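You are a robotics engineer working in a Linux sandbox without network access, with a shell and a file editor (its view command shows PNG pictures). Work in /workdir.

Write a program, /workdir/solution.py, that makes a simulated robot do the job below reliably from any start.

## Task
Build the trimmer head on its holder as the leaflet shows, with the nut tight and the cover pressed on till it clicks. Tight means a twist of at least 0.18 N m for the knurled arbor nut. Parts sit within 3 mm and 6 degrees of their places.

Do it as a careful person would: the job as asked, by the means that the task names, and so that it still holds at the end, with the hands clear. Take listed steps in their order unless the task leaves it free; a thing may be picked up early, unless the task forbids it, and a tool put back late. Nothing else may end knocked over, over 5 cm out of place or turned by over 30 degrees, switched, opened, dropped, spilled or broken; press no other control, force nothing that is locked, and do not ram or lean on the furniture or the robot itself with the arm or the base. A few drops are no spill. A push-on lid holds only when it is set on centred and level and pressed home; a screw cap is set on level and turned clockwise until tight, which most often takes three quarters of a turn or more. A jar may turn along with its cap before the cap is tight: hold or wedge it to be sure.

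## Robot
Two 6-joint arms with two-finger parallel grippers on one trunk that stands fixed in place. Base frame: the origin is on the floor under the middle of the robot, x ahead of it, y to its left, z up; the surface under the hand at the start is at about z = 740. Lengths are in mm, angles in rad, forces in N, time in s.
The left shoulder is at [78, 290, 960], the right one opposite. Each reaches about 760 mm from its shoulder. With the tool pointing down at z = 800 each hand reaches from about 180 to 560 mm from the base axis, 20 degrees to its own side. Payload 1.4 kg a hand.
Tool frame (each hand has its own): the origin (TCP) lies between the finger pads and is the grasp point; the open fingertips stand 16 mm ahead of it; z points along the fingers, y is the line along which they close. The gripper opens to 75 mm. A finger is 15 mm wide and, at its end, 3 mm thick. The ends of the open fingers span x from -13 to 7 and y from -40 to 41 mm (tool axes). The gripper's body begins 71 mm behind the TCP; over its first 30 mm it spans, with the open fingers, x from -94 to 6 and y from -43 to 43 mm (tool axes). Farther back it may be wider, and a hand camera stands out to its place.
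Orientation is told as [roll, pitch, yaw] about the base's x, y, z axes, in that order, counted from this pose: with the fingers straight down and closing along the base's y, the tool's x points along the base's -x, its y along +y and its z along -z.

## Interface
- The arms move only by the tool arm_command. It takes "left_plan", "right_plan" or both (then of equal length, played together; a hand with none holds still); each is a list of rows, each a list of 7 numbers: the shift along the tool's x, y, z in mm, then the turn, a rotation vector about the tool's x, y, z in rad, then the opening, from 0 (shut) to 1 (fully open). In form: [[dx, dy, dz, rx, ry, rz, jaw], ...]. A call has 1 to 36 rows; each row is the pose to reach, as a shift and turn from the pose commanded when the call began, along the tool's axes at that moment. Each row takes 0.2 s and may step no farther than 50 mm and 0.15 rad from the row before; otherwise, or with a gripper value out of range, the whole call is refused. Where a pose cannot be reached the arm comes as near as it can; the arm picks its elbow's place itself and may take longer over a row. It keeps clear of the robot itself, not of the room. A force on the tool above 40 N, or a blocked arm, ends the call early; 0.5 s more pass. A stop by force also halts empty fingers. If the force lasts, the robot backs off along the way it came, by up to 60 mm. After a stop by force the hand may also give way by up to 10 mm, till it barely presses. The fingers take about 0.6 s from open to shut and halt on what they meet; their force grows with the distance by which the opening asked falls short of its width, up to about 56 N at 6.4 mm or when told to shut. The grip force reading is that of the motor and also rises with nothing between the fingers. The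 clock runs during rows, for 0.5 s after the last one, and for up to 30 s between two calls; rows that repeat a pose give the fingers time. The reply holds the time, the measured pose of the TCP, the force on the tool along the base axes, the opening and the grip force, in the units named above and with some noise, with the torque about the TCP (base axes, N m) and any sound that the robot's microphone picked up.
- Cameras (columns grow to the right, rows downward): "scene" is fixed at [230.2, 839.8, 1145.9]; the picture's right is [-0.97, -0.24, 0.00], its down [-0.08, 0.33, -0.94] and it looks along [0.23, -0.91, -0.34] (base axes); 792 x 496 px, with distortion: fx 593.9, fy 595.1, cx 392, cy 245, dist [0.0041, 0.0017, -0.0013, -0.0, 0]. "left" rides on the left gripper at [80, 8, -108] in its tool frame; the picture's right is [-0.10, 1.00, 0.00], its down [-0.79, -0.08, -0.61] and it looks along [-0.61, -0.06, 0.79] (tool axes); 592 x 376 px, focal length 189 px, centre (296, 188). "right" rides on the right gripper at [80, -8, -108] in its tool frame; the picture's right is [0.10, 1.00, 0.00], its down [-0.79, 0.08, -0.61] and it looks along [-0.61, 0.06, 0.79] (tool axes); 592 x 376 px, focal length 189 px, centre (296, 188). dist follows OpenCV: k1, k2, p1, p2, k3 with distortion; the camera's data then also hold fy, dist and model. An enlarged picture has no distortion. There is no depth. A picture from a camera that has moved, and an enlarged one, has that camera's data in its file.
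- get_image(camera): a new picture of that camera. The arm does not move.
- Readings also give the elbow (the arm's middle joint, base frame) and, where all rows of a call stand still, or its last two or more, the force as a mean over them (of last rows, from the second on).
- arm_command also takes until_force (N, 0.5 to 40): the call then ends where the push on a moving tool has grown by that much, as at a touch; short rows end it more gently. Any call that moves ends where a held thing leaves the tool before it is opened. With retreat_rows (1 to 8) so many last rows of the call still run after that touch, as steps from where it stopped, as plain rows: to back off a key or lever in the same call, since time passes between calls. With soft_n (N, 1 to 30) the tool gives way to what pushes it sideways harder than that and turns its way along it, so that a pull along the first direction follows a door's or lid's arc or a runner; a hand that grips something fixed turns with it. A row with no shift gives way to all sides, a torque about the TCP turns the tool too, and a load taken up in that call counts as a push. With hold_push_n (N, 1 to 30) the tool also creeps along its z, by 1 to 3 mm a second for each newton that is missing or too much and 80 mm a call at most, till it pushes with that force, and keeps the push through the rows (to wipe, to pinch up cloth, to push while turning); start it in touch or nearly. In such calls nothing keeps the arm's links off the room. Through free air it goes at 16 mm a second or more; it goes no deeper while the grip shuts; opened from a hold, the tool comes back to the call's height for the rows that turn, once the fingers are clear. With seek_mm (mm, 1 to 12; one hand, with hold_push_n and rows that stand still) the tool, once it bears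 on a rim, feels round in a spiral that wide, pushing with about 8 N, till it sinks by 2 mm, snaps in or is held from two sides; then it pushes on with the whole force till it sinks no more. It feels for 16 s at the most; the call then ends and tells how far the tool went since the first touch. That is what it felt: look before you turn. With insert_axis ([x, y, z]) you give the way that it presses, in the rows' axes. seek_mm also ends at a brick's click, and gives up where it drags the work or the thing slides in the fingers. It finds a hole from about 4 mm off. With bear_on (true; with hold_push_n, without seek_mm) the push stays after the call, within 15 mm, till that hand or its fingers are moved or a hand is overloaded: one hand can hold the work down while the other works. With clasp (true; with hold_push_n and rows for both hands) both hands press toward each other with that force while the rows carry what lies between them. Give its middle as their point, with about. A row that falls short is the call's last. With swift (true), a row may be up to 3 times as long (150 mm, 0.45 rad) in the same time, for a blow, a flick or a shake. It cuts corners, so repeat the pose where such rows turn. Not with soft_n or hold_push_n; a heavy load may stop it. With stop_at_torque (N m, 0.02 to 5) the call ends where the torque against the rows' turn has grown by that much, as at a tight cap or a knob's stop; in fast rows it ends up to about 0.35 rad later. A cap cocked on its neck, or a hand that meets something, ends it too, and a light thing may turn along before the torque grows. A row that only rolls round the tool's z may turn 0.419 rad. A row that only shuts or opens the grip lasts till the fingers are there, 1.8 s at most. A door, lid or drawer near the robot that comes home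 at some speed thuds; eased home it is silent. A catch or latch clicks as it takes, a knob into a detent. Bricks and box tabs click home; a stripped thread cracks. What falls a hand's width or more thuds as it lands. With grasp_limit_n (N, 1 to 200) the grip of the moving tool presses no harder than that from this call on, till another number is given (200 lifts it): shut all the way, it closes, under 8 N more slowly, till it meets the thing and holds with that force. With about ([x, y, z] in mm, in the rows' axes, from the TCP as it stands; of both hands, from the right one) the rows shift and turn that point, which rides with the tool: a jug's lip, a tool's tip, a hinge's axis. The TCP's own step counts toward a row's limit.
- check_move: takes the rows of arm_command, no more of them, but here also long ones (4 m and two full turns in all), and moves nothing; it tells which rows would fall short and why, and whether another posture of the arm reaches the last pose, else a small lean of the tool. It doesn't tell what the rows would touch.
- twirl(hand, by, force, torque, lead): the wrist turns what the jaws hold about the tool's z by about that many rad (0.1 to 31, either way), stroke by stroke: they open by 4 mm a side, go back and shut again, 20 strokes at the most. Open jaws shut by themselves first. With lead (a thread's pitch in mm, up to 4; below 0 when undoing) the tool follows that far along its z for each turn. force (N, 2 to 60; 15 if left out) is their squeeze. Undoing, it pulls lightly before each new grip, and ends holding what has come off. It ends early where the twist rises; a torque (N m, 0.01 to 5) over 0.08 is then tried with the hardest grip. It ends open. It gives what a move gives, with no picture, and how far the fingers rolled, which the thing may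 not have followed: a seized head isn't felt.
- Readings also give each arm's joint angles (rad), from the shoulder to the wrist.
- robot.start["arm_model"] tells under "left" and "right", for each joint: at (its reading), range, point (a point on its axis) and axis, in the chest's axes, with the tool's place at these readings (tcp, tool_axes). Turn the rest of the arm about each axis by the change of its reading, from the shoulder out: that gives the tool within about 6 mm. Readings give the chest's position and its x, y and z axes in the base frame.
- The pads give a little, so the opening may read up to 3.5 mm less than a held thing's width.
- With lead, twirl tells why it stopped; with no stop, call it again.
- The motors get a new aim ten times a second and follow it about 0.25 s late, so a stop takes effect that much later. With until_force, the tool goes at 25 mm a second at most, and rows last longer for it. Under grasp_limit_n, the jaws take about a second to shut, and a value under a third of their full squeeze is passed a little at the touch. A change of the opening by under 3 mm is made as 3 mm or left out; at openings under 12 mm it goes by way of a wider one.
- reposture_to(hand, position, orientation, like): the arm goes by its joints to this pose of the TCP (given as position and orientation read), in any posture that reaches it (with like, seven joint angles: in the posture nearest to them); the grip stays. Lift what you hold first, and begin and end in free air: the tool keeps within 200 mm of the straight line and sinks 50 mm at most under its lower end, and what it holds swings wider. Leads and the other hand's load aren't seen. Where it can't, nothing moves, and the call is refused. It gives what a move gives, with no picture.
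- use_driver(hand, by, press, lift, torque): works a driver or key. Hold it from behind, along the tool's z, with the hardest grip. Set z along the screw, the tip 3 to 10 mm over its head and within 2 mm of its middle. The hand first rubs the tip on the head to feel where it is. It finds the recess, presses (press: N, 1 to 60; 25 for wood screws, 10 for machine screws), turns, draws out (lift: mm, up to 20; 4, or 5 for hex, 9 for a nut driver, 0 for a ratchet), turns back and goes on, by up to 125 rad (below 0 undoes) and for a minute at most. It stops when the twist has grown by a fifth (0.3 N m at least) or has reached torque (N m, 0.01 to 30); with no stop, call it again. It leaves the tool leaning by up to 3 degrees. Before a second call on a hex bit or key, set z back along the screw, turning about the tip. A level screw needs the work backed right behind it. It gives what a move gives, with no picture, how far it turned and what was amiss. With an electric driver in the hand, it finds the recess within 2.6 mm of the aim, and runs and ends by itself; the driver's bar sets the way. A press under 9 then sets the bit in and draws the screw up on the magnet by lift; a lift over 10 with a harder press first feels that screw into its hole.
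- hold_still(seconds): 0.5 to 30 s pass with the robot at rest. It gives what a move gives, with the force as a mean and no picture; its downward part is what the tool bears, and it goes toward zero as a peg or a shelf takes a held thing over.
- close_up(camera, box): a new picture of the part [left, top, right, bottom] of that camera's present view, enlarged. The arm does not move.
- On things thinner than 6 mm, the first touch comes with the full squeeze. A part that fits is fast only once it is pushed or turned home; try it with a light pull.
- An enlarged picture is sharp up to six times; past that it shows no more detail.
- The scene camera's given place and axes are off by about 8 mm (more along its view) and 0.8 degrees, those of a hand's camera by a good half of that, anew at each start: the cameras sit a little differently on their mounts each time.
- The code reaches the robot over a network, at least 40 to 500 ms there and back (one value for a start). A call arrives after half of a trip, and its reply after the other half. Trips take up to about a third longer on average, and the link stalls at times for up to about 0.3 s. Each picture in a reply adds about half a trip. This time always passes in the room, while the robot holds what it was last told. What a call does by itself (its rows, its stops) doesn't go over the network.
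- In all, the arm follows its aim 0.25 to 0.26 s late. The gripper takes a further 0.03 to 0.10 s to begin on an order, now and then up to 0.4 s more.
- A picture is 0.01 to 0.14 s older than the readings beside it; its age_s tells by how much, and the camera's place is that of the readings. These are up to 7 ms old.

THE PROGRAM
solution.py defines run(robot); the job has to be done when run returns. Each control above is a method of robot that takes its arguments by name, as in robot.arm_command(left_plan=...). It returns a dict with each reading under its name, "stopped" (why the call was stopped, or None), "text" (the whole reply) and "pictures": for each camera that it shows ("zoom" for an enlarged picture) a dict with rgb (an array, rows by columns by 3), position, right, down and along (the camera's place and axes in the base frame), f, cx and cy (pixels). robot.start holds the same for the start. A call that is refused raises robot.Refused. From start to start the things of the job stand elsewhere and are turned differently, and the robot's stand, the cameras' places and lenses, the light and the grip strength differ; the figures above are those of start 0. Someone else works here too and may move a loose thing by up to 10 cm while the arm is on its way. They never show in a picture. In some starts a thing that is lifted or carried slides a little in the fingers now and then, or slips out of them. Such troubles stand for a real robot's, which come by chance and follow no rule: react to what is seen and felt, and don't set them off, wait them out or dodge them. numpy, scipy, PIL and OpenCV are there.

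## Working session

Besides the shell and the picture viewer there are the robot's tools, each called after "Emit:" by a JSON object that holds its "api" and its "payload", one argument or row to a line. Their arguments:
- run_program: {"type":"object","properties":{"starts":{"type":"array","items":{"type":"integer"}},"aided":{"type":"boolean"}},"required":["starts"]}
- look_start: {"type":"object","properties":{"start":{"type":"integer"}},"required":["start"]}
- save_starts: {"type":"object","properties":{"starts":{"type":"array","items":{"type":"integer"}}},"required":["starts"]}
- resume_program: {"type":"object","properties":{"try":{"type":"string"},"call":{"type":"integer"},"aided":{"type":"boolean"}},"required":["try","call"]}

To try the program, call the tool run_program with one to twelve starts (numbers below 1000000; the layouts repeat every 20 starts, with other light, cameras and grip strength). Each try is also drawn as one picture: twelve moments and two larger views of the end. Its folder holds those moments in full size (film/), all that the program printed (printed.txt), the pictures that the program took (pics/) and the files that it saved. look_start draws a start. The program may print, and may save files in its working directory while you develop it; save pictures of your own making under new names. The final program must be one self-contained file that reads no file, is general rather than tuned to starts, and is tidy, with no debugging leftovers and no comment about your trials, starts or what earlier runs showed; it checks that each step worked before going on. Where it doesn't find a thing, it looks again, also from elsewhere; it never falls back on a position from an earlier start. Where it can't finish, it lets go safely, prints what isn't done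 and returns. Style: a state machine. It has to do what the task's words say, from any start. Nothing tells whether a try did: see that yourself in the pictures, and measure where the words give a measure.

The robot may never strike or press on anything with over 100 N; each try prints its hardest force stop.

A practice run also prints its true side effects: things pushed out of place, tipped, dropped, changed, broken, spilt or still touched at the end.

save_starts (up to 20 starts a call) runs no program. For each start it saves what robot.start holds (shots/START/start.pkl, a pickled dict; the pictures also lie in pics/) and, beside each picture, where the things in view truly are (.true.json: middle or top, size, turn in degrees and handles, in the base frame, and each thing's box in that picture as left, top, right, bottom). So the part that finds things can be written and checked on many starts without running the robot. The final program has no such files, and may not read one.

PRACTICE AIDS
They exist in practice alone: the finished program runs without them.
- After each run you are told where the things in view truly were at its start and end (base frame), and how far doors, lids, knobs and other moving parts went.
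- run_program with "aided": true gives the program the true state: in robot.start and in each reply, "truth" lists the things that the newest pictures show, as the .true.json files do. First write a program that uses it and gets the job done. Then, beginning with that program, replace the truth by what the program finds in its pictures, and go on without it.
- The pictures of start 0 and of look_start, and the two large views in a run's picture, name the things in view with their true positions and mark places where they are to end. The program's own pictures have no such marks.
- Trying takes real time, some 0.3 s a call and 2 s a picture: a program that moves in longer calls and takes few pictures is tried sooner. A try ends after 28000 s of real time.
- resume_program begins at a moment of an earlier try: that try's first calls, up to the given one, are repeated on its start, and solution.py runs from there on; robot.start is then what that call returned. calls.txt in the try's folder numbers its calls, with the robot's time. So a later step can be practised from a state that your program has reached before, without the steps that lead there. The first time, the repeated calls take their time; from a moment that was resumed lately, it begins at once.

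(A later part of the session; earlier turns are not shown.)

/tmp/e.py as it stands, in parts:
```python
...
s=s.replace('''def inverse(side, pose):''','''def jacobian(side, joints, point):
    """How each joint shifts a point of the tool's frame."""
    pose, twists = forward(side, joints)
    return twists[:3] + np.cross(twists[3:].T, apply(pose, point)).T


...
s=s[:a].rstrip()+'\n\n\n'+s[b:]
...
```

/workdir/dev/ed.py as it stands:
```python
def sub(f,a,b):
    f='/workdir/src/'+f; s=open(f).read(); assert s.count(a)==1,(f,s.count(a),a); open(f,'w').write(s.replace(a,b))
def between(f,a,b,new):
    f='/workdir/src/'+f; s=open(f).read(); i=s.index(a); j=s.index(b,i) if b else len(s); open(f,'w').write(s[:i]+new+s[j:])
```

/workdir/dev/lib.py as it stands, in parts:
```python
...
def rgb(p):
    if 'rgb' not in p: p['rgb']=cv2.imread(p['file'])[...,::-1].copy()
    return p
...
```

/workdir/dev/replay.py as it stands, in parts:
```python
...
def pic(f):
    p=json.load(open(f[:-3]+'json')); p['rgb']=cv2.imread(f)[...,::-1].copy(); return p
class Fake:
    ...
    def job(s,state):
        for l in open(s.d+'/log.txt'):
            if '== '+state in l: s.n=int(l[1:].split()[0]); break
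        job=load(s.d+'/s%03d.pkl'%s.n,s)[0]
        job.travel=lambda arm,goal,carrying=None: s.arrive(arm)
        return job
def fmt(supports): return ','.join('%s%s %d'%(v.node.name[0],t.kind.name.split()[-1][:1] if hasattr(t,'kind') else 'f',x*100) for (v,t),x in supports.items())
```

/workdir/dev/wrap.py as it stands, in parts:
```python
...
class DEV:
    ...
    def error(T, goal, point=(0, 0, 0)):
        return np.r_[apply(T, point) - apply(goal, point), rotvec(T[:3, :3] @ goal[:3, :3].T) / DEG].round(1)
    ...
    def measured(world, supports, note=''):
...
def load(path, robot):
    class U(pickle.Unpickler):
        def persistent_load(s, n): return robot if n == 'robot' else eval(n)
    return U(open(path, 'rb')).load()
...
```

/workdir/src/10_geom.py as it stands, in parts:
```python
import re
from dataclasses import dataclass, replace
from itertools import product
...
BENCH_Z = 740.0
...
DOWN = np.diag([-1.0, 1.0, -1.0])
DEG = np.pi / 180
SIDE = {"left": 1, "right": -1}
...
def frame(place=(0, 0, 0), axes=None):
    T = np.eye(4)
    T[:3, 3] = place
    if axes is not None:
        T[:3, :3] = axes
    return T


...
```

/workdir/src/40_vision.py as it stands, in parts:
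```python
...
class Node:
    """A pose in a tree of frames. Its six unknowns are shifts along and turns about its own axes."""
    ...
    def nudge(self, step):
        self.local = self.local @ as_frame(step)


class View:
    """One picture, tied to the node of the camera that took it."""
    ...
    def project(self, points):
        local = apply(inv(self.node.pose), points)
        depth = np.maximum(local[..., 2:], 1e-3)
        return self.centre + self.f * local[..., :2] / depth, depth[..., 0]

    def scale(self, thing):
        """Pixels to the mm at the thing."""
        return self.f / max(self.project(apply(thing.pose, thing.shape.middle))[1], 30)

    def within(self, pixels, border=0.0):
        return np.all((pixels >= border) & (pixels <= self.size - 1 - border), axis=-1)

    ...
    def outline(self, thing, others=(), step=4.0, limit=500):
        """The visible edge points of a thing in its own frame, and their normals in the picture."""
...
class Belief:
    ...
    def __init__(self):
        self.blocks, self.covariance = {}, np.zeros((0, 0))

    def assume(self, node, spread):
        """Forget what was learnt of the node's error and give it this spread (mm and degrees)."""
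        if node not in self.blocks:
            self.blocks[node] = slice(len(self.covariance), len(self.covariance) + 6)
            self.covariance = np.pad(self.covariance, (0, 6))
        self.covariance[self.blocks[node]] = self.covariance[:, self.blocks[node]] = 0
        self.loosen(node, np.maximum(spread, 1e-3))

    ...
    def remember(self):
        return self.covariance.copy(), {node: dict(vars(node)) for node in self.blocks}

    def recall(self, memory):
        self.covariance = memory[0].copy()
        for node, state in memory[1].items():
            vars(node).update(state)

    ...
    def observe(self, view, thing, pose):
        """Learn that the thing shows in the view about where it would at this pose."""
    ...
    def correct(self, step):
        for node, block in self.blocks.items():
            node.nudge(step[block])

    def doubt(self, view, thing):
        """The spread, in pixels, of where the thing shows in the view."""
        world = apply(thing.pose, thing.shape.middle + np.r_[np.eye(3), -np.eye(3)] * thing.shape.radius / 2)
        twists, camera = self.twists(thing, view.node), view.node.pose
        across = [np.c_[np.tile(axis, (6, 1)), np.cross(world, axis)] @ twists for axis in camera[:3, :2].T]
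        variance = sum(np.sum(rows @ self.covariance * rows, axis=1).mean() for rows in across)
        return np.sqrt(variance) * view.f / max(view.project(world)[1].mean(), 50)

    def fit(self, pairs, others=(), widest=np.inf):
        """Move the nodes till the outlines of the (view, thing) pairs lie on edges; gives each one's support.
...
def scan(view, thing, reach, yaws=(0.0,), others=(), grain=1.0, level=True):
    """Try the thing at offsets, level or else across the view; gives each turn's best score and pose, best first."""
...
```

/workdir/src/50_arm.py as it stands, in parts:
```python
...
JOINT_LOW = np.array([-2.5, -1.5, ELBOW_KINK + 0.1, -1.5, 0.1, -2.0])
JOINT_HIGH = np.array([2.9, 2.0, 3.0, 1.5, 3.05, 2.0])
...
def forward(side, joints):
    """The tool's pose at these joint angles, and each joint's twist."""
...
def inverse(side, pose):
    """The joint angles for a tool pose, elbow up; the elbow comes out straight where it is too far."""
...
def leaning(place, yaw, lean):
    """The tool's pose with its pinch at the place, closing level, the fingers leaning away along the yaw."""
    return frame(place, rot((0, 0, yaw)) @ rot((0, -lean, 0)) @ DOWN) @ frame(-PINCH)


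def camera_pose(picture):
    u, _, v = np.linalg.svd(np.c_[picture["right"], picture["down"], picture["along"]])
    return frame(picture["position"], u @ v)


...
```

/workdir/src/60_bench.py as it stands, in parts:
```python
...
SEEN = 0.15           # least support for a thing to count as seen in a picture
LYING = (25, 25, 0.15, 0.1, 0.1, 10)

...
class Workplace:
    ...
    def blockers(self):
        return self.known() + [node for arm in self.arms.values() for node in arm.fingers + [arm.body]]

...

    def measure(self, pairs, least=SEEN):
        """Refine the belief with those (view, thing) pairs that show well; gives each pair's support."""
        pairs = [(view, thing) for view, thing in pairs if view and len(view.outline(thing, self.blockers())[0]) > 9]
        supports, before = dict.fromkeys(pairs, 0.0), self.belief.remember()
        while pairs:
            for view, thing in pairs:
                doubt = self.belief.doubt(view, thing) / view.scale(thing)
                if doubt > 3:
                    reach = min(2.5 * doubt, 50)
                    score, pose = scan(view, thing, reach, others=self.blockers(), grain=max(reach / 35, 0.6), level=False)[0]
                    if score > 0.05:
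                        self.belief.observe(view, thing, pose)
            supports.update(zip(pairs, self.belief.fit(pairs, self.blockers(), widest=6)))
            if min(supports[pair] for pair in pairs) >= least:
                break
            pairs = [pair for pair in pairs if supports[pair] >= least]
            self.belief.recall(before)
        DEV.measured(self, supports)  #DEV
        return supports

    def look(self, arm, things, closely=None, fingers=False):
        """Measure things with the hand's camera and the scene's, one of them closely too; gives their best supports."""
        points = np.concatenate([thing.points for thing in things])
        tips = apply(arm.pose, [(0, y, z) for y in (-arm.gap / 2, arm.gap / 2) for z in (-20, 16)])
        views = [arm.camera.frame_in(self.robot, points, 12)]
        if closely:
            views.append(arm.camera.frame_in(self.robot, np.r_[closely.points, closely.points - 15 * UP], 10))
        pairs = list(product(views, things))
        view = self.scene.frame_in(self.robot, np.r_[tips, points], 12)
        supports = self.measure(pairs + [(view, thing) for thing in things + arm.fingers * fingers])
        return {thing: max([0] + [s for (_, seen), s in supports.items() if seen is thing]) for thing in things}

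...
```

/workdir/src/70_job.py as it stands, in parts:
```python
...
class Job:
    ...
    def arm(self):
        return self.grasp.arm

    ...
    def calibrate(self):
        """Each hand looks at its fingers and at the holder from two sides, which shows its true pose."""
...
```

```bash
cd /workdir && sed -n 291,560p src/70_job.py
```

```text
        if world.look(self.arm, [part], fingers=True)[part] < 0.9 * kind.clear:
            part.parent = None
            raise Trouble(f"the {kind.name} is gone from under the hand")
        self.origin = self.grip_pose()
        return self.take

    def take(self):
        world, arm, part, kind = self.world, self.arm, self.part, self.part.kind
        goal = self.grip_pose()
        arm.go(shift(z=4) @ goal, 6, straight=True)
        arm.settle(goal, PINCH, 0, 1.2)
        DEV.log("grip error", DEV.error(arm.pose, goal, PINCH), arm.force)  #DEV
        arm.set_gap(0, grasp_limit_n=kind.squeeze)
        arm.play([arm.aim], rest=3)
        DEV.log("gap", arm.gap, arm.force)  #DEV
        held = inv(arm.pose) @ upright(part.place, heading(part.pose) + self.grasp.skew)
        held[1, 3] = (inv(goal) @ part.pose)[1, 3]
        world.attach(part, arm.hand, arm.pose @ held, (1.5, 1.5, 1.5, 2, 2, 2))
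        arm.empty_sag, arm.clicked, self.landings = arm.sag, False, 0
        if not self.is_gripped():
            raise Trouble(f"the fingers have not got the {kind.name}")
        arm.rise(25)
        expected = part.pose  #DEV
        if not self.sight([]):
            raise Trouble(f"the {kind.name} has not come along")
        DEV.log("in hand", DEV.error(part.pose, expected), arm.gap)  #DEV
        return self.carry

    def carry(self):
        kind = self.part.kind
        self.travel(self.arm, self.hand_pose_for(kind.entry + kind.hover + 16), self.part)
        for housing in self.fitted(HOUSING):
            self.world.belief.loosen(housing, np.array((0.7, 0.7, 0.2, 0.3, 0.3, 2)))
        self.watch()
        return self.align

    # ------------------------------------------------------------ states: fitting a part

    def align(self):
        arm, part, kind = self.arm, self.part, self.part.kind
        arm.go(self.hand_pose_for(kind.entry + kind.hover + 2), 6, straight=True)
        for looked in range(4):
            moved = arm.settle(self.hand_pose_for(kind.entry), part.local[:3, 3], kind.hover, kind.play * (1 + looked / 6))
            if looked and not moved:
                break
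            self.watch()
        return self.insert

    def insert(self):
        """Lower the part into what guides it, and work it loose where it catches."""
        arm, kind, foot = self.arm, self.part.kind, self.part.local[:3, 3]
        arm.sink(foot, self.height() - kind.entry + 6)
        DEV.log("sunk h %.1f" % self.height(), "%.1f" % self.miss(), arm.force)  #DEV
        if not self.is_entered():
            arm.bear(foot, 3, wiggle=2)
            DEV.log("wiggled h %.1f" % self.height(), "%.1f" % self.miss(), arm.force)  #DEV
        while self.is_entered() and self.height() > kind.seat + 1:
            before = self.height()
            arm.go(self.hand_pose_for(max(before - 8, kind.seat)), 3, straight=True, push=1, point=foot)
            DEV.log("lower h %.1f" % self.height(), "%.1f" % self.miss(), arm.force)  #DEV
            if self.height() > before - 1.5:
                arm.bear(foot, 3, wiggle=2)
                DEV.log("wiggled h %.1f" % self.height(), "%.1f" % self.miss(), arm.force)  #DEV
                if self.height() > before - 1.5:
                    break
        self.watch()
        if not (self.is_entered() and self.is_upright_over_seat()):
            return self.lift_off
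        return self.start_thread if kind is NUT else self.press

    def lift_off(self):
        self.landings += 1
        if self.landings > 5:
            raise Trouble(f"the {self.part.kind.name} does not go in")
        self.arm.rise(max(self.part.kind.entry - self.height(), 0) + 10, 5)
        self.watch()
        return self.align

    def press(self):
        """Push ever harder till the part is home and, if it is the cover, has clicked."""
        arm, part = self.arm, self.part
        pushes = [8, 14, 20, 26, 32] if part.kind is COVER else [6, 12, 18, 24]
        while not (self.is_home() and (arm.clicked or part.kind is not COVER)):
            if not pushes or not self.is_upright_over_seat():
                return self.lift_off
            arm.bear(part.local[:3, 3], pushes.pop(0), wiggle=0 if self.is_home() else 2)
            DEV.log("pressed h %.1f" % self.height(), "%.1f" % self.miss(), arm.force, arm.clicked)  #DEV
            arm.relax()
            self.watch()
        self.fastened = True
        return self.release

    def release(self):
        world, arm, part = self.world, self.arm, self.part
        world.attach(part, world.holder, part.pose, (1, 1, 2, 1.5, 1.5, 2))
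        arm.set_gap(part.kind.grip_width + 10)
        arm.sag = arm.empty_sag
        arm.rise(part.kind.entry - part.kind.seat + 25)
        self.watch()
        return self.check

    def check(self):
        """With the hand off it, the part has to be home."""
        if not (self.is_home() and (self.fastened or self.part.kind not in (NUT, COVER))):
            self.count_setback(f"the {self.part.kind.name} is not home")
            return self.retake
        self.todo.pop(0)
        self.begin_part()
        return self.find if self.todo else self.finish

    def retake(self):
        """Come down again over a part that lies on the holder."""
        part = self.part
        self.grasp = replace(self.grasp, yaw=self.grasp.seat_yaw, skew=0)
        self.hover(14)
        self.watch()
        if part.kind is NUT and self.is_entered() and self.is_upright_over_seat():
            self.arm.go(self.nut_pose(self.grasp.yaw), 6, straight=True)
            return self.screw
        return self.take

    # ------------------------------------------------------------ states: the nut

    def nut_pose(self, yaw):
        return leaning(self.part.place + UP * (NUT.grip_height - 1), yaw, NUT_LEAN)

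    def stroke_ends(self):
        """The hand's yaws between which it can turn the nut clockwise."""
        yaws = [yaw for yaw in np.arange(-120, 121, 3) * DEG if self.arm.leeway(self.nut_pose(yaw)) > 0.3]
        if len(yaws) < 10:
            raise Trouble("the hand has no room to turn the nut")
        return yaws[-1], yaws[0]

    def wind(self, end, step=0.11, push=0.0):
        """Turn the hand about the nut's axis to this yaw; gives the twist against it."""
        arm = self.arm
        yaws = np.linspace(self.grasp.yaw, end, int(abs(end - self.grasp.yaw) / step) + 2)[1:]
        self.grasp.yaw = end
        arm.follow([arm.joints_for(self.nut_pose(yaw)) for yaw in yaws], push, rest=2)
        DEV.log("  wind", DEV.error(arm.pose, self.nut_pose(end), PINCH), arm.force, arm.torque[2], arm.gap)  #DEV
        return arm.torque[2]

    def wind_back(self, end):
        """Let go of the nut and turn the open hand back to this yaw."""
        arm = self.arm
        arm.set_gap(NUT.grip_width + 14)
        self.wind(end)
        arm.learn_sag(arm.joints_for(self.nut_pose(end)), 0.4)
        if np.linalg.norm(apply(arm.pose, PINCH) - apply(self.nut_pose(end), PINCH)) > 3:
            arm.settle(self.nut_pose(end), PINCH, 0, 2)

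    def start_thread(self):
        world, nut = self.world, self.part
        place = self.seat_of(nut)[:3, 3] + UP * (self.height() - NUT.seat)
        world.attach(nut, world.holder, upright(place), (0.5, 0.5, 2, 1, 1, 1))
        self.grasp.yaw, self.arm.sag = self.grasp.seat_yaw, self.arm.empty_sag
        self.wind(self.stroke_ends()[1], push=2)
        return self.screw

    def screw(self):
        """Run the nut down some strokes, and see that it follows."""
        arm, nut = self.arm, self.part
        high, low = self.stroke_ends()
        drop = PITCH * (high - low) / (2 * np.pi)
        before = np.inf
        while True:
            self.wind_back(high)
            self.world.belief.loosen(nut, np.array((0, 0, 1.5, 0, 0, 0)))
            self.watch()
            stalled, before = self.height() > before - drop, self.height()
            if before < NUT.seat + (2 if stalled else 0.6):
                return self.tighten
            if stalled:
                self.count_setback("the nut does not take the thread")
                return self.take
            for stroke in range(int(np.clip((before - NUT.seat) / drop, 1, 5))):
                if stroke:
                    self.wind_back(high)
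                arm.set_gap(0, grasp_limit_n=NUT.squeeze)
                self.wind(low, push=1)
                nut.nudge(np.r_[0, 0, -drop, 0, 0, 0])

    def tighten(self):
        """Turn on in small steps till the twist, less what the empty hand reads there, is well over what is asked."""
        arm = self.arm
        high, low = self.stroke_ends()
        yaws = np.arange(high, low, -10 * DEG)[1:]
        idle = [self.wind(yaw, 0.05) for yaw in yaws]
        for _ in range(8):
            self.wind_back(high)
            for squeeze in (NUT.squeeze, 38):
                arm.set_gap(0, grasp_limit_n=squeeze)
            firm = 0
            for yaw, friction in zip(yaws, idle):
                firm += self.wind(yaw, 0.05, push=1) > max(friction, np.median(idle)) + TIGHT
                if firm == 2:
                    self.fastened = True
                    return self.release
        raise Trouble("the nut does not get tight")

    # ------------------------------------------------------------ states: mishaps and the end

    def count_setback(self, reason):
        print("setback:", reason)
        DEV.log("SETBACK", reason)  #DEV
        self.setbacks += 1

    def put_back(self):
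        """Set the held part down on the bench where it was taken."""
        arm, part = self.arm, self.part
        lowest = apply(self.origin @ part.local, part.shape.vertices)[:, 2].min()
        pose = shift(z=self.world.bench.pose[2, 3] - lowest) @ self.origin
        self.travel(arm, shift(z=15) @ pose, part)
        arm.go(pose, 4, straight=True, push=1)
        self.world.attach(part, self.world.bench, upright(part.place, heading(part.pose)), LYING)

    def let_go(self):
        """Leave the part safely and get the hand clear."""
        arm, part = self.arm, self.part
        if part.parent is arm.hand and self.is_gripped() and self.sight([]):
            self.put_back()
        if part.parent is arm.hand:
            part.parent = None
        arm.set_gap(max(arm.gap, part.kind.grip_width + 14))
        arm.sag = arm.empty_sag
        self.park(arm)

    def recover(self):
        if not self.calibrated:
            self.park_both()
            return self.survey
        if self.grasp:
            self.tried.append(replace(self.grasp))
            self.let_go()
        return self.retake if self.part.parent is self.world.holder else self.find

    def give_up(self):
        print("not done:", ", ".join(part.kind.name for part in self.todo))
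        if self.grasp:
            self.let_go()
        self.park_both()

    def finish(self):
        self.park_both()
        print("the trimmer head is built")

    def run(self, state=None):
        state = state or self.survey
        while state:
            DEV.enter(self, state)  #DEV
            try:
                state = state()
            except (Trouble, self.robot.Refused) as trouble:
                self.count_setback(trouble)
                state = None if state in (self.give_up, self.finish) else self.recover
            if state and self.setbacks > PATIENCE:
                state = self.give_up


def run(robot):
    Job(robot).run()
```

```bash
cd /workdir && cat dev/replay.py dev/t23.py dev/t24.py dev/wrap.py dev/summ.py; cat build.sh show.sh; ls; nproc
```

```text
exec(open('/workdir/dev/lib2.py').read())
_w=open('/workdir/dev/wrap.py').read(); exec(_w[:_w.index('def run(robot)')])
DEV.log=staticmethod(lambda *a:None); LOG=[]
def _m(world,supports,note=''): LOG.append(supports)
DEV.measured=staticmethod(_m)
def pic(f):
    p=json.load(open(f[:-3]+'json')); p['rgb']=cv2.imread(f)[...,::-1].copy(); return p
class Fake:
    Refused=KeyError
    def __init__(s,d):
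        s.d=d; calls=[l.split() for l in open(d+'/calls.txt')]
        s.zooms=dict(zip([int(c[0]) for c in calls if c[-1]=='close_up'],sorted(glob.glob(d+'/pics/*zoom.png'),key=lambda f:int(f.split('/')[-1].split('_')[0]))))
        s.track=pickle.load(open(d+'/track.pkl','rb')); s.n=0
    def close_up(s,camera,box):
        s.n=min(k for k in s.zooms if k>s.n); return {'pictures':{'zoom':pic(s.zooms[s.n])}}
    def arrive(s,arm):
        nxt=min(k for k in s.zooms if k>s.n)
        for r in s.track:
            if s.n<r['call']<nxt and r['side']==arm.side:
                T=forward(arm.side,r['q'])[0]; a=arm.side
                arm.note({a+'_position':T[:3,3],a+'_orientation':Rotation.from_matrix(T[:3,:3]@DOWN).as_euler('xyz'),a+'_finger_gap':r['opening'],a+'_wrist_force':[0,0,0],a+'_torque':[0,0,0],'text':''})
    def job(s,state):
        for l in open(s.d+'/log.txt'):
            if '== '+state in l: s.n=int(l[1:].split()[0]); break
        job=load(s.d+'/s%03d.pkl'%s.n,s)[0]
        job.travel=lambda arm,goal,carrying=None: s.arrive(arm)
        return job
def fmt(supports): return ','.join('%s%s %d'%(v.node.name[0],t.kind.name.split()[-1][:1] if hasattr(t,'kind') else 'f',x*100) for (v,t),x in supports.items())
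from replay import *
for d in sorted(glob.glob('/workdir/runs/030_*')):
    f=Fake(d); job=f.job('calibrate'); LOG.clear(); t0=time.time()
    try: job.calibrate()
    except Trouble as e: print(e)
    w=job.world
    print(d[-2:],' | '.join(fmt(s) for s in LOG if len(s)>2),'%.0fs'%(time.time()-t0)); print('     ',[(a.hand.offsets/DEG).round(1).tolist() for a in w.arms.values()][::-1],w.holder.place)
from replay import *
f=Fake('/workdir/runs/030_start55'); job=f.job('approach:eyelet'); part=job.part; w=job.world
print([(p.kind.name[-6:],p.place.round(),round(heading(p.pose)/DEG)) for p in w.known()])
obs=w.obstacles(without=part); balls=hand_spheres(32)
for side,arm in w.arms.items():
  print(side,arm.hand.offsets/DEG)
  for sk in (-36,-24,-12,0,12,24,36):
    yaw=wrap(heading(part.pose)+np.pi/2,np.pi)+sk*DEG; row=[]
    for lean in range(28,56,5):
        T=Grasp(arm,0,lean*DEG,0,0,0).pose(EYELET,part.place,yaw)
        row.append('%.2f/%.2f/%3.0f'%(arm.leeway(T),arm.leeway(shift(z=50)@T),clearance(T,balls,obs)))
    print('  yaw %4.0f'%(yaw/DEG),*row)


import pickle, sys, types, os, traceback, time
np.set_printoptions(precision=2, suppress=True, linewidth=200)
class Spy:
    def __init__(s, robot): s.r = robot; s.start = robot.start; s.Refused = robot.Refused; s.n = 0
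    def __getattr__(s, name):
        def call(**k):
            r = getattr(s.r, name)(**k); s.n += 1; DEV.calls = s.n
            if 'clock' in r: DEV.clock = r['clock']
            extra = [l for l in r['text'].splitlines() if not l.startswith(('left', 'right', 'chest', 'clock', 'stops so far'))] if name != 'close_up' else []
            if extra: DEV.log('  reply:', extra)
            return r
        return call
View.__getstate__ = lambda s: {k: v for k, v in vars(s).items() if k not in ('rgb', 'tones', 'levels')}
class Stop(BaseException): pass
class DEV:
    calls = 0; clock = 0; k = 0; f = None
    @staticmethod
    def log(*a):
        if DEV.f is None: DEV.f = open('log.txt', 'w')
        print('[%d %.0fs]' % (DEV.calls, DEV.clock), *a, file=DEV.f, flush=True)
    rec = []; state = ''; before = None
    @staticmethod
    def track(arm, what, path, ways, push, rest):
        DEV.rec.append(dict(side=arm.side, what=what, path=np.array(path), ways=ways, push=push, rest=rest, aim=arm.aim, q=arm.hand.joints, before=DEV.before, sag=arm.sag, state=DEV.state, opening=arm.opening, force=arm.force, call=DEV.calls))
    @staticmethod
    def error(T, goal, point=(0, 0, 0)):
        return np.r_[apply(T, point) - apply(goal, point), rotvec(T[:3, :3] @ goal[:3, :3].T) / DEG].round(1)
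    @staticmethod
    def measured(world, supports, note=''):
        views = list(dict.fromkeys(v for v, t in supports)); out = []; ims = []
        for v in views:
            im = v.rgb.copy()
            mine = [(t, s) for (w, t), s in supports.items() if w is v]
            for k, (t, s) in enumerate(mine):
                for u, w in np.round(v.project(apply(t.pose, v.outline(t, world.blockers())[0]))[0]).astype(int): im[w:w + 2, u:u + 2] = [(0, 255, 0), (255, 0, 0), (0, 255, 255), (255, 255, 0)][k % 4]
            if v.node.name != 'scene': im = im[::-1, ::-1]
            ims.append(cv2.resize(im, (592, 376), interpolation=cv2.INTER_AREA))
            out.append(v.node.name[0] + ':' + ','.join('%s %d' % (t.kind.name.split()[-1][:4] if hasattr(t, 'kind') else 'f', s * 100) for t, s in mine))
        DEV.k += 1
        if ims: cv2.imwrite('v%03d.jpg' % DEV.k, np.hstack(ims)[..., ::-1])
        DEV.log('  v%03d' % DEV.k, note, ' | '.join(out))
    @staticmethod
    def enter(job, state):
        name = state.__name__ + ':' + (job.part.kind.name.split()[-1] if job.todo else '')
        DEV.log('==', name); DEV.state = name
        class P(pickle.Pickler):
            def persistent_id(s, o):
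                if isinstance(o, Spy): return 'robot'
                if isinstance(o, (Shape, Kind)): return shared()[id(o)]
                if isinstance(o, (type, types.FunctionType)) and globals().get(o.__name__) is o: return o.__name__
        P(open('s%03d.pkl' % DEV.calls, 'wb')).dump((job, state.__name__, DEV.calls, DEV.k))
        if name == STOP: raise Stop
def shared():
    d = {}
    for n, o in list(globals().items()):
        if isinstance(o, (Shape, Kind)): d[id(o)] = n
        if isinstance(o, Kind): d[id(o.shape)] = n + '.shape'
    return d
def load(path, robot):
    class U(pickle.Unpickler):
        def persistent_load(s, n): return robot if n == 'robot' else eval(n)
    return U(open(path, 'rb')).load()
def run(robot):
    spy = Spy(robot); t0 = time.process_time()
    try:
        if RESUME:
            job, name, spy.n, DEV.k = load(RESUME, spy); DEV.calls = spy.n
            job.run(getattr(job, RESUME_STATE or name))
        else:
            job = Job(spy); job.run()
    except Stop: pass
    except Exception: DEV.log(traceback.format_exc()); print('CRASH', traceback.format_exc()[-300:])
    pickle.dump(DEV.rec, open('track.pkl', 'wb'))
    DEV.log('cpu %.0f' % (time.process_time() - t0), [(p.kind.name.split()[-1], p.place.round(1).tolist(), round(heading(p.pose) / DEG)) for p in job.world.known()])
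import sys,re,glob,numpy as np
for d in sorted(glob.glob('/workdir/runs/%s_*'%sys.argv[1]),key=lambda d:int(d.split('start')[-1])):
    L=open(d+'/log.txt').read().splitlines(); parts=[]; state=''; winds=[]; tq=[]; last=None
    for l in L:
        m=re.match(r'\[(\d+) (\d+)s\] (.*)',l)
        if not m: continue
        t,x=int(m[2]),m[3]
        if x.startswith('=='):
            prev=state; state,name=x[3:].split(':')
            if not parts or (prev=='check' and state in('find','finish')) or prev=='calibrate': parts.append(dict(name=name[:4] if parts else 'cal',t=t,ev=''))
            parts[-1]['ev']+={'lift_off':'L','recover':'R','retake':'T'}.get(state,'')
        elif x.startswith('wiggled'): parts[-1]['ev']+='w'
        elif x.startswith('pressed'): parts[-1]['ev']+='p'
        elif x.startswith('watch') and state=='release': parts[-1]['ev']+='@'+x.split()[2]
        elif x.strip().startswith('wind'):
            v=[float(k) for k in re.findall(r'-?\d+\.\d*',x)]; winds.append(v[:3])
            if state=='tighten' and v[-1]<35: tq.append(v[-2])
    print(d.split('/')[-1][4:],' '.join('%s(%d)%s'%(p['name'],q['t']-p['t'],p['ev']) for p,q in zip(parts,parts[1:]+[dict(t=t)]) if p['name']))
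    if winds: print('    wind',np.min(winds,0),np.max(winds,0),'tq',tq[-5:])
    for l in L:
        if 'SETBACK' in l or 'Error' in l: print('    ',l[:130])
#!/bin/bash
# build.sh final | build.sh [STOP] [RESUME pickle] [state]
cd /workdir
if [ "$1" = final ]; then cat src/[0-9]*.py | grep -v '#DEV' > solution.py
else (cat src/[0-9]*.py dev/wrap.py; echo "STOP='$1'; RESUME='${2:+/workdir/runs/$2}'; RESUME_STATE='$3'") > solution.py; fi
python -m py_compile solution.py
#!/bin/bash
# show.sh [dir] : the log without the vision lines
d=${1:+/workdir/runs/$1}; d=${d:-$(ls -d /workdir/runs/* | tail -1)}; echo $d
grep -v "guess\|candidates\|confirmed\|  v[0-9][0-9][0-9] " $d/log.txt | cut -c1-${W:-150}
__pycache__
build.sh
dev
mont.py
pics
runs
shots
show.sh
solution.py
src
start0
2
```

```bash
cd /workdir && cat dev/lib2.py | head -30; ls runs/030_start43/pics | head -8; cat > dev/t25.py <<'EOF'
from replay import *
for d in sorted(glob.glob('/workdir/runs/030_*')+glob.glob('/workdir/runs/029_*'))+sorted(glob.glob('/workdir/shots/*')):
    row=[]
    for c in ('scene','left','right'):
        f=glob.glob(d+'/pics/000_%s.png'%c)
        if not f: continue
        p=pic(f[0]); v=View(p,Node(camera_pose(p)))
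        g=np.stack(np.meshgrid(np.arange(270, 760, 20), np.arange(-450, 451, 20), [BENCH_Z]), -1).reshape(-1, 3)
        px,dep=v.project(g); px=px[v.within(px)&(dep>30)].astype(int)
        b=np.median(v.rgb[px[:,1],px[:,0]],0)
        row.append('%s %s all %s'%(c[0],b.astype(int),np.median(v.rgb.reshape(-1,3),0).astype(int)))
    print(d[-8:],' | '.join(row))
EOF
cd dev && python t25.py
```

```text
import pickle, glob, json, os, time, sys
from plot import *
for f in sorted(glob.glob('/workdir/src/[0-9]*.py')): exec(compile(open(f).read(),f,'exec'))
np.set_printoptions(precision=2,suppress=True,linewidth=200)
_s=open('/workdir/dev/lib.py').read(); exec(_s[_s.index('def campose'):])
000_left.json
000_left.png
000_right.json
000_right.png
000_scene.json
000_scene.png
003_zoom.json
003_zoom.png
_start40 s [129 127 124] all [131 118  86] | l [130 121 115] all [141 127 120] | r [135 130 123] all [136 119  96]
_start41 s [147 143 145] all [148 126 102] | l [143 146 149] all [143 125  90] | r [147 147 150] all [158 149 151]
_start42 s [136 131 126] all [132 120  94] | l [141 133 126] all [150 137 122] | r [143 135 128] all [145 128 105]
_start44 s [148 143 139] all [148 136 114] | l [137 131 128] all [145 136 125] | r [138 134 130] all [142 130 105]
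_start43 s [165 153 144] all [163 135  95] | l [214 143 111] all [211 131  81] | r [157 157 150] all [167 160 152]
_start45 s [138 131 123] all [131 107  73] | l [143 135 127] all [152 137 128] | r [143 132 118] all [144 116  97]
_start46 s [146 141 135] all [147 126  88] | l [136 131 125] all [143 123 116] | r [138 135 134] all [145 132 128]
_start47 s [163 158 148] all [164 134  89] | l [147 145 137] all [155 142 134] | r [142 135 125] all [149 125 104]
_start48 s [127 120 113] all [130 118 100] | l [163 159 150] all [161 149 120] | r [156 153 146] all [162 154 141]
_start49 s [142 133 131] all [133 112  84] | l [142 143 143] all [147 140 138] | r [144 145 144] all [141 124  95]
_start50 s [136 138 132] all [133 122  87] | l [131 131 125] all [137 134 124] | r [244 237 220] all [254 246 222]
_start51 s [121 115 110] all [118 102  74] | l [136 136 135] all [144 135 129] | r [132 128 124] all [134 115  94]
_start52 s [155 148 140] all [161 137  92] | l [157 164 162] all [153 149 124] | r [153 157 153] all [154 141 125]
_start53 s [130 125 117] all [130 110  74] | l [149 148 136] all [154 141 127] | r [125 123 115] all [125 107  89]
_start54 s [151 154 161] all [159 153 133] | l [125 132 139] all [132 134 135] | r [143 152 161] all [151 158 159]
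_start55 s [131 130 123] all [134 125 104] | l [125 125 118] all [130 125 115] | r [133 130 123] all [133 118  96]
/shots/0 s [146 135 125] all [144 118  81] | l [147 142 136] all [155 145 137] | r [169 165 158] all [170 149 109]
/shots/1 s [142 136 127] all [139 124  92] | l [149 144 134] all [162 151 129] | r [212 211 202] all [221 207 162]
shots/10 s [158 160 160] all [156 134  98] | l [125 127 123] all [135 131 127] | r [141 140 135] all [143 126 101]
shots/11 s [171 152 142] all [169 137  95] | l [146 141 139] all [143 131 103] | r [178 174 173] all [186 173 168]
shots/12 s [156 152 143] all [157 142 112] | l [143 139 134] all [151 139 132] | r [151 149 144] all [149 134 116]
shots/13 s [150 149 141] all [153 138  97] | l [160 164 158] all [166 152 114] | r [134 129 119] all [138 121  95]
shots/14 s [157 155 144] all [160 140 100] | l [152 147 139] all [161 148 135] | r [151 152 142] all [161 154 142]
shots/15 s [129 135 134] all [132 116  82] | l [129 132 128] all [135 127 122] | r [118 120 119] all [124 116 113]
shots/16 s [146 142 137] all [149 128  97] | l [128 131 130] all [137 131 130] | r [133 128 124] all [139 127 123]
shots/17 s [138 141 141] all [137 121  89] | l [137 140 139] all [150 142 140] | r [126 132 132] all [132 123 112]
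shots/18 s [154 155 155] all [149 130  99] | l [143 145 146] all [151 143 143] | r [164 158 154] all [167 143 123]
shots/19 s [163 160 159] all [148 136 111] | l [99 96 94] all [104  96  93] | r [137 138 137] all [135 119  92]
/shots/2 s [165 158 152] all [168 154 129] | l [149 150 146] all [159 155 140] | r [155 149 142] all [168 159 142]
/shots/3 s [131 133 132] all [131 128 108] | l [128 124 121] all [136 128 119] | r [143 140 138] all [150 146 136]
/shots/4 s [130 125 118] all [129 120  99] | l [144 132 119] all [153 137 117] | r [121 120 114] all [125 120  97]
/shots/5 s [149 148 141] all [147 129 101] | l [128 130 125] all [120 109  83] | r [135 136 130] all [147 138 129]
/shots/6 s [129 126 120] all [129 115  95] | l [130 131 124] all [136 130 112] | r [145 141 134] all [150 141 115]
/shots/7 s [140 138 131] all [141 122  86] | l [122 125 122] all [125 125 116] | r [140 136 130] all [151 130 111]
/shots/8 s [148 145 133] all [149 126  89] | l [134 128 118] all [134 118  87] | r [134 127 119] all [140 128 117]
/shots/9 s [150 154 152] all [150 146 117] | l [151 150 149] all [159 154 148] | r [123 124 123] all [128 120 104]
```

```bash
cd /workdir/dev && time python t23.py; ls ../runs/029_start40 | grep -v "^v\|^s[0-9]"
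```

```text
43 rh 53,sh 48,sf 75,sf 64 | rh 52,sh 47,sf 37,sf 72 | lh 50,sh 48,sf 73,sf 75 | lh 50,sh 47,sf 36,sf 33 1s
      [[1.7, -0.5, 0.7, -2.0, 3.4, -1.4], [-0.4, 1.1, -1.3, 1.5, 0.9, -0.5]] [553.99   1.   739.94]
45 rh 45,sh 51,sf 68,sf 66 | rh 42,sh 49,sf 57,sf 66 | lh 48,sh 50,sf 81,sf 58 | lh 44,sh 50,sf 51 1s
      [[-1.2, 0.8, -0.1, 2.8, -1.2, -0.8], [0.5, -0.3, 0.9, 0.6, 0.7, -2.7]] [543.83  -1.97 739.78]
46 rh 16,sh 52,sf 58,sf 64 | rh 42,sh 52,sf 42,sf 39 | lh 48,sh 51,sf 79,sf 49 | lh 48,sh 52,sf 59 1s
      [[0.2, -1.3, 1.7, -3.8, -0.6, -3.2], [0.0, 0.9, -1.5, -1.0, 0.8, -0.7]] [562.13  -1.36 740.56]
47 rh 46,sh 56,sf 56,sf 44 | rh 44,sh 53,sf 60,sf 48 | lh 49,sh 53,sf 80,sf 29 | lh 48,sh 51,sf 69 1s
      [[-0.6, -0.1, 0.3, 0.1, 1.3, -0.3], [1.8, -0.4, 0.6, -2.7, 2.6, 0.7]] [555.45  -9.37 740.25]
48 rh 31,sh 52,sf 1,sf 9 | rh 23,sh 51,sf 0,sf 28 | lh 53,sh 52,sf 72 | lh 47,sh 50,sf 24,sf 56 1s
      [[-2.1, 1.6, -1.8, 3.9, -1.4, -0.5], [-0.4, -0.5, 0.8, -1.7, -0.5, -2.9]] [556.87   3.67 740.54]
49 rh 51,sh 52,sf 80,sf 71 | rh 47,sh 52,sf 42 | lh 47,sh 52,sf 53,sf 79 | lh 45,sh 51,sf 41 1s
      [[0.2, 0.0, 0.2, -1.7, 0.2, -1.7], [-0.2, -0.3, 0.8, -1.5, 0.3, 0.5]] [556.72   1.49 739.54]
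50 rh 57,sh 55,sf 71,sf 68 | rh 52,sh 52,sf 39,sf 55 | lh 52,sh 53,sf 86,sf 84 | lh 51,sh 52,sf 74,sf 83 1s
      [[0.3, 1.2, -0.8, 2.2, 4.1, -1.4], [0.7, -0.5, 1.2, -1.1, 0.2, 4.1]] [549.68  -8.05 739.73]
51 rh 49,sh 54,sf 76,sf 71 | rh 47,sh 51,sf 63 | lh 48,sh 51,sf 70,sf 36 | lh 45,sh 51,sf 66 1s
      [[-1.8, 1.3, -1.6, 1.7, 0.9, -2.3], [2.0, -1.1, 1.8, -5.1, 1.0, -0.7]] [559.01 -13.24 739.55]
52 rh 54,sh 55,sf 64,sf 80 | rh 52,sh 54,sf 58,sf 83 | lh 52,sh 55,sf 59,sf 83 | lh 47,sh 53,sf 46 1s
      [[-0.1, 1.1, -0.8, 2.8, 1.5, -0.3], [-0.3, 0.3, 0.4, 2.0, -0.5, 0.1]] [543.57  -0.58 738.99]
53 rh 45,sh 56,sf 62,sf 75 | rh 45,sh 54,sf 65,sf 28 | lh 47,sh 53,sf 78,sf 55 | lh 44,sh 53,sf 68,sf 58 1s
      [[-0.7, 1.0, -1.4, 1.4, -0.1, -3.5], [1.1, -0.9, 1.2, -2.5, 1.4, -0.1]] [555.37  -4.68 740.77]
54 rh 52,sh 49,sf 43,sf 54 | rh 52,sh 48,sf 72,sf 61 | lh 51,sh 51,sf 75 | lh 50,sh 49,sf 76,sf 4 1s
      [[-0.7, 0.2, 0.0, -1.1, -1.9, -1.8], [0.2, -0.0, 0.1, -1.0, 1.1, -0.7]] [557.11   1.35 740.15]
55 rh 44,sh 52,sf 79 | rh 43,sh 49,sf 45,sf 59 | lh 48,sh 51,sf 52,sf 74 | lh 44,sh 49,sf 60 1s
      [[-1.1, 0.5, -0.2, 1.3, -0.3, -0.4], [0.6, -0.4, 0.8, -1.4, -0.7, -4.4]] [551.9   -5.47 740.4 ]
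calls.txt
film
film.png
log.txt
pics
printed.txt
solution.py
real	0m11.407s
user	0m19.278s
sys	0m0.443s
```

```bash
cd /workdir && cp -r src src_030 && cat > /tmp/e1.py <<'EOF'
from ed import *
between('60_bench.py','    def measure(self, pairs, least=SEEN):','    def look(self','''    def match(self, pairs):
        """Bring the outlines of (view, thing) pairs onto the pictures, roughly first where in doubt; gives the supports."""
        for view, thing in pairs:
            doubt = self.belief.doubt(view, thing) / view.scale(thing)
            if doubt > 3:
                reach = min(2.5 * doubt, 50)
                score, pose = scan(view, thing, reach, others=self.blockers(), grain=max(reach / 35, 0.6), level=False)[0]
                if score > 0.05:
                    self.belief.observe(view, thing, pose)
        return self.belief.fit(pairs, self.blockers(), widest=6)

    def match_best(self, pairs, hand):
        """Match the pairs from several guesses at the hand's errors, the more the less is known of them."""
        before, trials = self.belief.remember(), []
        doubt = max(self.belief.doubt(view, thing) / view.scale(thing) for view, thing in pairs)
        for trial in range(int(np.clip(doubt / DIV, 1, MOST))):
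            self.belief.recall(before)
            with self.belief.jolted(hand, JOLT * min(trial, 1)):
                supports = self.match(pairs)
            trials.append((np.dot(supports, [WEIGHT if view.node.parent else 1 for view, _ in pairs]), supports, self.belief.remember()))
        _, supports, best = max(trials, key=lambda entry: entry[0])
        self.belief.recall(best)
        return supports

    def measure(self, pairs, hand):
        """Refine the belief with those (view, thing) pairs that show well; gives each pair's support."""
        pairs = [(view, thing) for view, thing in pairs if view and len(view.outline(thing, self.blockers())[0]) > 9]
        supports, before = dict.fromkeys(pairs, 0.0), self.belief.remember()
        while pairs:
            supports.update(zip(pairs, self.match_best(pairs, hand)))
            if min(supports[pair] for pair in pairs) >= SEEN:
                break
            pairs = [pair for pair in pairs if supports[pair] >= SEEN]
            self.belief.recall(before)
        DEV.measured(self, supports)  #DEV
        return supports

''')
sub('60_bench.py','for thing in things + arm.fingers * fingers])','for thing in things + arm.fingers * fingers], arm.hand)')
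sub('60_bench.py','LYING = (25','DIV, MOST, JOLT, WEIGHT = 2, 10, 1.0, 2\nLYING = (25')
sub('40_vision.py','''    def doubt(self, view, thing):''','''    @contextmanager
    def jolted(self, node, size):
        """Start from another likely error of the node; what the pictures leave of that is taken back afterwards."""
        block, step = self.blocks[node], np.zeros(len(self.covariance))
        step[block] = size * self.random.multivariate_normal(np.zeros(6), self.covariance[block, block])
        pull = np.linalg.solve(self.covariance, step)
        self.correct(step)
        yield
        self.correct(-self.covariance @ pull)

    def doubt(self, view, thing):''')
sub('40_vision.py','''        self.blocks, self.covariance = {}, np.zeros((0, 0))
''','''        self.blocks, self.covariance = {}, np.zeros((0, 0))
        self.random = np.random.default_rng(0)
''')
sub('10_geom.py','from dataclasses','from contextlib import contextmanager\nfrom dataclasses')
EOF
PYTHONPATH=dev python /tmp/e1.py; cat dev/ed.py
cat > dev/t26.py <<'EOF'
import os; os.environ['OMP_NUM_THREADS']='1'; os.environ['OPENBLAS_NUM_THREADS']='1'
import replay
from replay import *
cv2.setNumThreads(1)
G=replay.__dict__
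def one(d,extra,prior,**k):
    G.update(k)
    f=Fake(d); job=f.job('calibrate'); LOG.clear(); w=job.world; w.belief.random=np.random.default_rng(0)
    for s,a in w.arms.items(): w.belief.assume(a.hand,prior); a.hand.nudge(extra[s])
    try: job.calibrate()
    except Trouble as e: pass
    hs=[x for s in LOG for (v,t),x in s.items() if t is w.holder and v.node.parent]
    return hs,{s:a.hand.offsets for s,a in w.arms.items()},[fmt(s) for s in LOG if len(s)>2]
if __name__=='__main__':
    D=sorted(glob.glob('/workdir/runs/030_*')); Z={s:np.zeros(6) for s in SIDE}; ref={}
    for d in D:
        t0=time.time(); hs,off,l=one(d,Z,(1.3,1.3,1.3,3,3,3),MOST=10); ref[d]=off
        print(d[-2:],' | '.join(l),'%.0fs'%(time.time()-t0)); print('     ',[(o/DEG).round(1).tolist() for o in off.values()][::-1])
    pickle.dump(ref,open('/tmp/ref.pkl','wb'))
EOF
cd dev && python t26.py
```

```text
def sub(f,a,b):
    f='/workdir/src/'+f; s=open(f).read(); assert s.count(a)==1,(f,s.count(a),a); open(f,'w').write(s.replace(a,b))
def between(f,a,b,new):
    f='/workdir/src/'+f; s=open(f).read(); i=s.index(a); j=s.index(b,i) if b else len(s); open(f,'w').write(s[:i]+new+s[j:])
43 rh 53,sh 48,sf 74,sf 68 | rh 52,sh 47,sf 37,sf 71 | lh 50,sh 48,sf 73,sf 75 | lh 49,sh 47,sf 35,sf 42 3s
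      [[1.5, -0.7, 1.0, -2.2, 3.3, -1.5], [-0.3, 1.4, -1.9, 1.7, 0.9, -0.4]]
45 rh 45,sh 51,sf 68,sf 66 | rh 42,sh 49,sf 57,sf 66 | lh 48,sh 50,sf 81,sf 58 | lh 44,sh 50,sf 52 3s
      [[-1.2, 0.9, -0.3, 3.0, -1.3, -0.8], [0.5, -0.3, 0.9, 0.6, 0.7, -2.7]]
46 rh 46,sh 52,sf 74,sf 62 | rh 44,sh 51,sf 57,sf 17 | lh 47,sh 51,sf 79,sf 50 | lh 48,sh 52,sf 55 2s
      [[0.0, -1.4, 2.2, -4.5, -0.6, -3.7], [0.1, 1.4, -2.2, -0.8, 0.8, -0.6]]
47 rh 45,sh 56,sf 57,sf 45 | rh 44,sh 53,sf 60,sf 49 | lh 49,sh 53,sf 80,sf 31 | lh 47,sh 52,sf 68 3s
      [[-0.6, -0.3, 0.6, -0.0, 1.3, -0.2], [1.9, -0.6, 1.0, -3.0, 2.6, 0.7]]
48 rh 41,sh 52,sf 73,sf 78 | rh 41,sh 51,sf 70,sf 43 | lh 54,sh 52,sf 72 | lh 47,sh 50,sf 29,sf 57 2s
      [[-2.5, 4.0, -5.7, 7.1, -2.2, -1.0], [0.1, -1.3, 2.2, -2.1, -0.2, -2.7]]
49 rh 51,sh 52,sf 81,sf 72 | rh 47,sh 52,sf 42 | lh 47,sh 52,sf 51,sf 82 | lh 45,sh 51,sf 42 3s
      [[0.2, -0.0, 0.4, -1.8, 0.3, -1.6], [-0.2, -0.4, 1.0, -1.6, 0.3, 0.5]]
50 rh 56,sh 55,sf 75,sf 69 | rh 51,sh 52,sf 37,sf 61 | lh 52,sh 53,sf 86,sf 85 | lh 51,sh 52,sf 72,sf 83 2s
      [[0.4, 1.4, -1.1, 2.3, 4.2, -1.4], [0.6, -0.7, 1.6, -1.2, 0.2, 4.1]]
51 rh 49,sh 54,sf 76,sf 72 | rh 47,sh 51,sf 64 | lh 47,sh 51,sf 70,sf 85 | lh 45,sh 51,sf 68 3s
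      [[-1.7, 1.8, -2.3, 2.0, 0.9, -2.3], [1.8, -1.3, 2.3, -5.5, 0.9, -1.0]]
52 rh 55,sh 55,sf 73,sf 84 | rh 52,sh 54,sf 57,sf 83 | lh 52,sh 55,sf 59,sf 83 | lh 47,sh 53,sf 43 2s
      [[-0.1, 1.2, -1.1, 3.1, 1.5, -0.2], [-0.4, 0.3, 0.3, 2.1, -0.5, -0.0]]
53 rh 45,sh 56,sf 62,sf 75 | rh 45,sh 54,sf 66,sf 28 | lh 47,sh 52,sf 81,sf 56 | lh 44,sh 53,sf 67,sf 58 2s
      [[-0.7, 1.2, -1.7, 1.5, -0.1, -3.6], [1.1, -1.0, 1.5, -2.7, 1.4, 0.0]]
54 rh 52,sh 49,sf 43,sf 54 | rh 52,sh 48,sf 72,sf 62 | lh 51,sh 51,sf 77 | lh 50,sh 49,sf 76,sf 5 3s
      [[-0.8, 0.2, 0.0, -1.1, -1.9, -1.8], [0.1, 0.1, -0.0, -1.0, 1.1, -0.7]]
55 rh 44,sh 52,sf 79 | rh 43,sh 49,sf 45,sf 57 | lh 49,sh 51,sf 50,sf 78 | lh 44,sh 48,sf 62 2s
      [[-1.0, 0.6, -0.3, 1.4, -0.3, -0.5], [0.6, -0.5, 1.0, -1.5, -0.6, -4.3]]
```

```bash
cd /workdir/dev && cat > t27.py <<'EOF'
from replay import *
ref=pickle.load(open('/tmp/ref.pkl','rb'))
for d in sorted(ref):
    row=[]
    st=json.load(open(d+'/pics/000_left.json'))
    for s in ('right','left'):
        for T in (leaning((530,10*SIDE[s],865),5*DEG*SIDE[s],38*DEG),frame((300,300*SIDE[s],1000),DOWN)):
            q=inverse(s,T); U=forward(s,q+ref[d][s])[0]
            row.append('%s'%(DEV.error(U,T).round(1).tolist()))
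    print(d[-2:],*row)
EOF
python t27.py
```

```text
43 [0.4, 6.0, 6.3, -2.0, -3.1, 1.0] [5.3, -4.1, -2.2, -3.3, -1.9, 3.0] [2.4, 4.7, -4.3, 1.6, 0.6, 0.4] [1.1, 4.0, 2.5, 0.9, 1.3, -0.1]
45 [-5.3, -14.0, -11.5, -1.7, 3.6, 0.1] [-10.5, -1.8, 0.3, 1.3, 3.5, -0.4] [-6.6, 3.8, -3.1, 2.9, 0.8, -2.3] [-6.2, 2.1, -1.6, 0.6, 1.3, -3.2]
46 [5.7, 4.4, 6.8, 0.3, -2.5, 3.2] [9.3, -0.8, -5.6, 0.5, -3.7, 3.7] [9.6, -4.8, 2.2, -0.0, -1.7, -0.1] [12.7, 2.5, 2.2, 0.8, -1.6, -0.7]
47 [2.9, -9.8, 0.2, -1.2, -0.4, -1.1] [-2.7, -6.5, -1.0, -1.3, 0.3, -0.5] [-0.3, -13.9, 6.5, -0.3, -3.4, -0.0] [8.2, -1.2, -3.1, 2.5, -2.6, -1.2]
48 [3.2, -20.0, -14.8, -2.1, 5.6, -0.7] [-4.6, -4.8, 11.3, 2.3, 5.3, -1.7] [-1.2, 0.8, 2.0, 0.7, -0.7, -2.3] [-0.5, 0.9, -4.7, -0.2, -1.2, -2.8]
49 [3.2, 2.9, 0.7, -0.4, -1.2, 1.4] [6.0, -1.1, -2.7, -0.3, -1.4, 1.9] [2.9, 0.5, 0.3, -0.7, -1.0, 0.7] [2.6, 1.2, -3.5, 0.3, -1.0, 0.7]
50 [-1.4, -11.8, -6.2, -5.3, 0.0, -0.5] [-4.4, -11.5, 1.1, -4.1, 2.7, 1.9] [-3.8, -6.4, -0.9, -2.6, -0.6, 2.7] [-1.4, -5.0, -4.1, 0.2, -0.4, 3.5]
51 [9.7, -17.3, -4.9, -2.9, 0.9, -0.3] [1.8, -11.4, 3.1, -0.8, 1.4, 0.7] [1.5, -18.8, 8.2, -1.6, -4.0, -2.1] [13.5, -4.5, -6.8, 0.8, -4.6, -2.7]
52 [-4.6, -9.9, -8.0, -3.1, 1.8, -0.7] [-7.8, -4.9, 2.1, -1.5, 3.2, 0.1] [-7.0, 8.0, -7.6, 1.3, 2.5, 0.1] [-10.0, 0.0, -0.2, -0.5, 2.7, 0.4]
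53 [3.3, -7.5, -3.0, -2.7, 1.1, 2.3] [1.2, -5.2, 2.9, 0.2, 1.0, 2.9] [0.3, -7.8, 5.8, -0.4, -2.5, -0.3] [4.8, -0.3, -3.4, 1.4, -2.2, -1.0]
54 [4.2, -0.4, -1.9, 0.7, 0.4, 1.6] [4.9, 0.9, -1.8, 1.9, -0.9, 1.0] [3.8, -0.3, 1.7, 0.6, -1.3, -0.2] [4.4, 3.1, -0.9, 1.1, -0.9, -0.9]
55 [0.9, -10.8, -5.6, -1.0, 1.5, -0.5] [-4.1, -3.8, 0.1, 0.3, 1.6, -0.6] [-2.6, -4.3, 0.4, 1.6, -0.3, -4.3] [2.4, -1.1, -3.0, -0.6, -1.0, -4.9]
```

```bash
cd /workdir/dev && cat > t28.py <<'EOF'
from replay import *
ref=pickle.load(open('/tmp/ref.pkl','rb'))
O={s:np.array([ref[d][s] for d in sorted(ref)]) for s in SIDE}
print((np.r_[O['left'],O['right']]/DEG).std(0))
res=[]
for x,y,z,lean,yaw in product(range(200,560,50),range(-100,500,50),range(780,1100,50),(0,20,40),(0,)):
    E=[]
    for s in SIDE:
        T=leaning((x,y*SIDE[s],z),0,lean*DEG); q=inverse(s,T)
        if min((q-JOINT_LOW).min(),(JOINT_HIGH-q).min())<0: break
        E+=[forward(s,q+o)[0][:3,3]-T[:3,3] for o in O[s]]
    else: res.append((np.sqrt(np.mean(np.square(E))),x,y,z,lean,np.sqrt(np.mean(np.square(E),0)).round(1)))
for r in sorted(res,key=lambda r:r[0])[:8]: print(r)
EOF
python t28.py
```

```text
[1.02 1.22 1.79 2.72 1.45 1.7 ]
(np.float64(4.6688543071649145), 200, 150, 780, 40, array([3.8, 6.7, 2.6]))
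(np.float64(4.671131270080417), 200, 100, 780, 0, array([5. , 6.1, 1.9]))
(np.float64(4.685731555869881), 200, 150, 780, 0, array([5.4, 5.6, 2.3]))
(np.float64(4.707914169343162), 200, 450, 780, 40, array([4.1, 6.6, 2.5]))
(np.float64(4.717247400082407), 250, 150, 780, 0, array([5.7, 5.6, 1.9]))
(np.float64(4.7230078900955625), 200, 150, 780, 20, array([4.9, 6.3, 1.8]))
(np.float64(4.7274800809798085), 200, 100, 830, 40, array([3.6, 6.8, 2.8]))
(np.float64(4.733856531451098), 250, 200, 780, 0, array([6.1, 5. , 2.1]))
```

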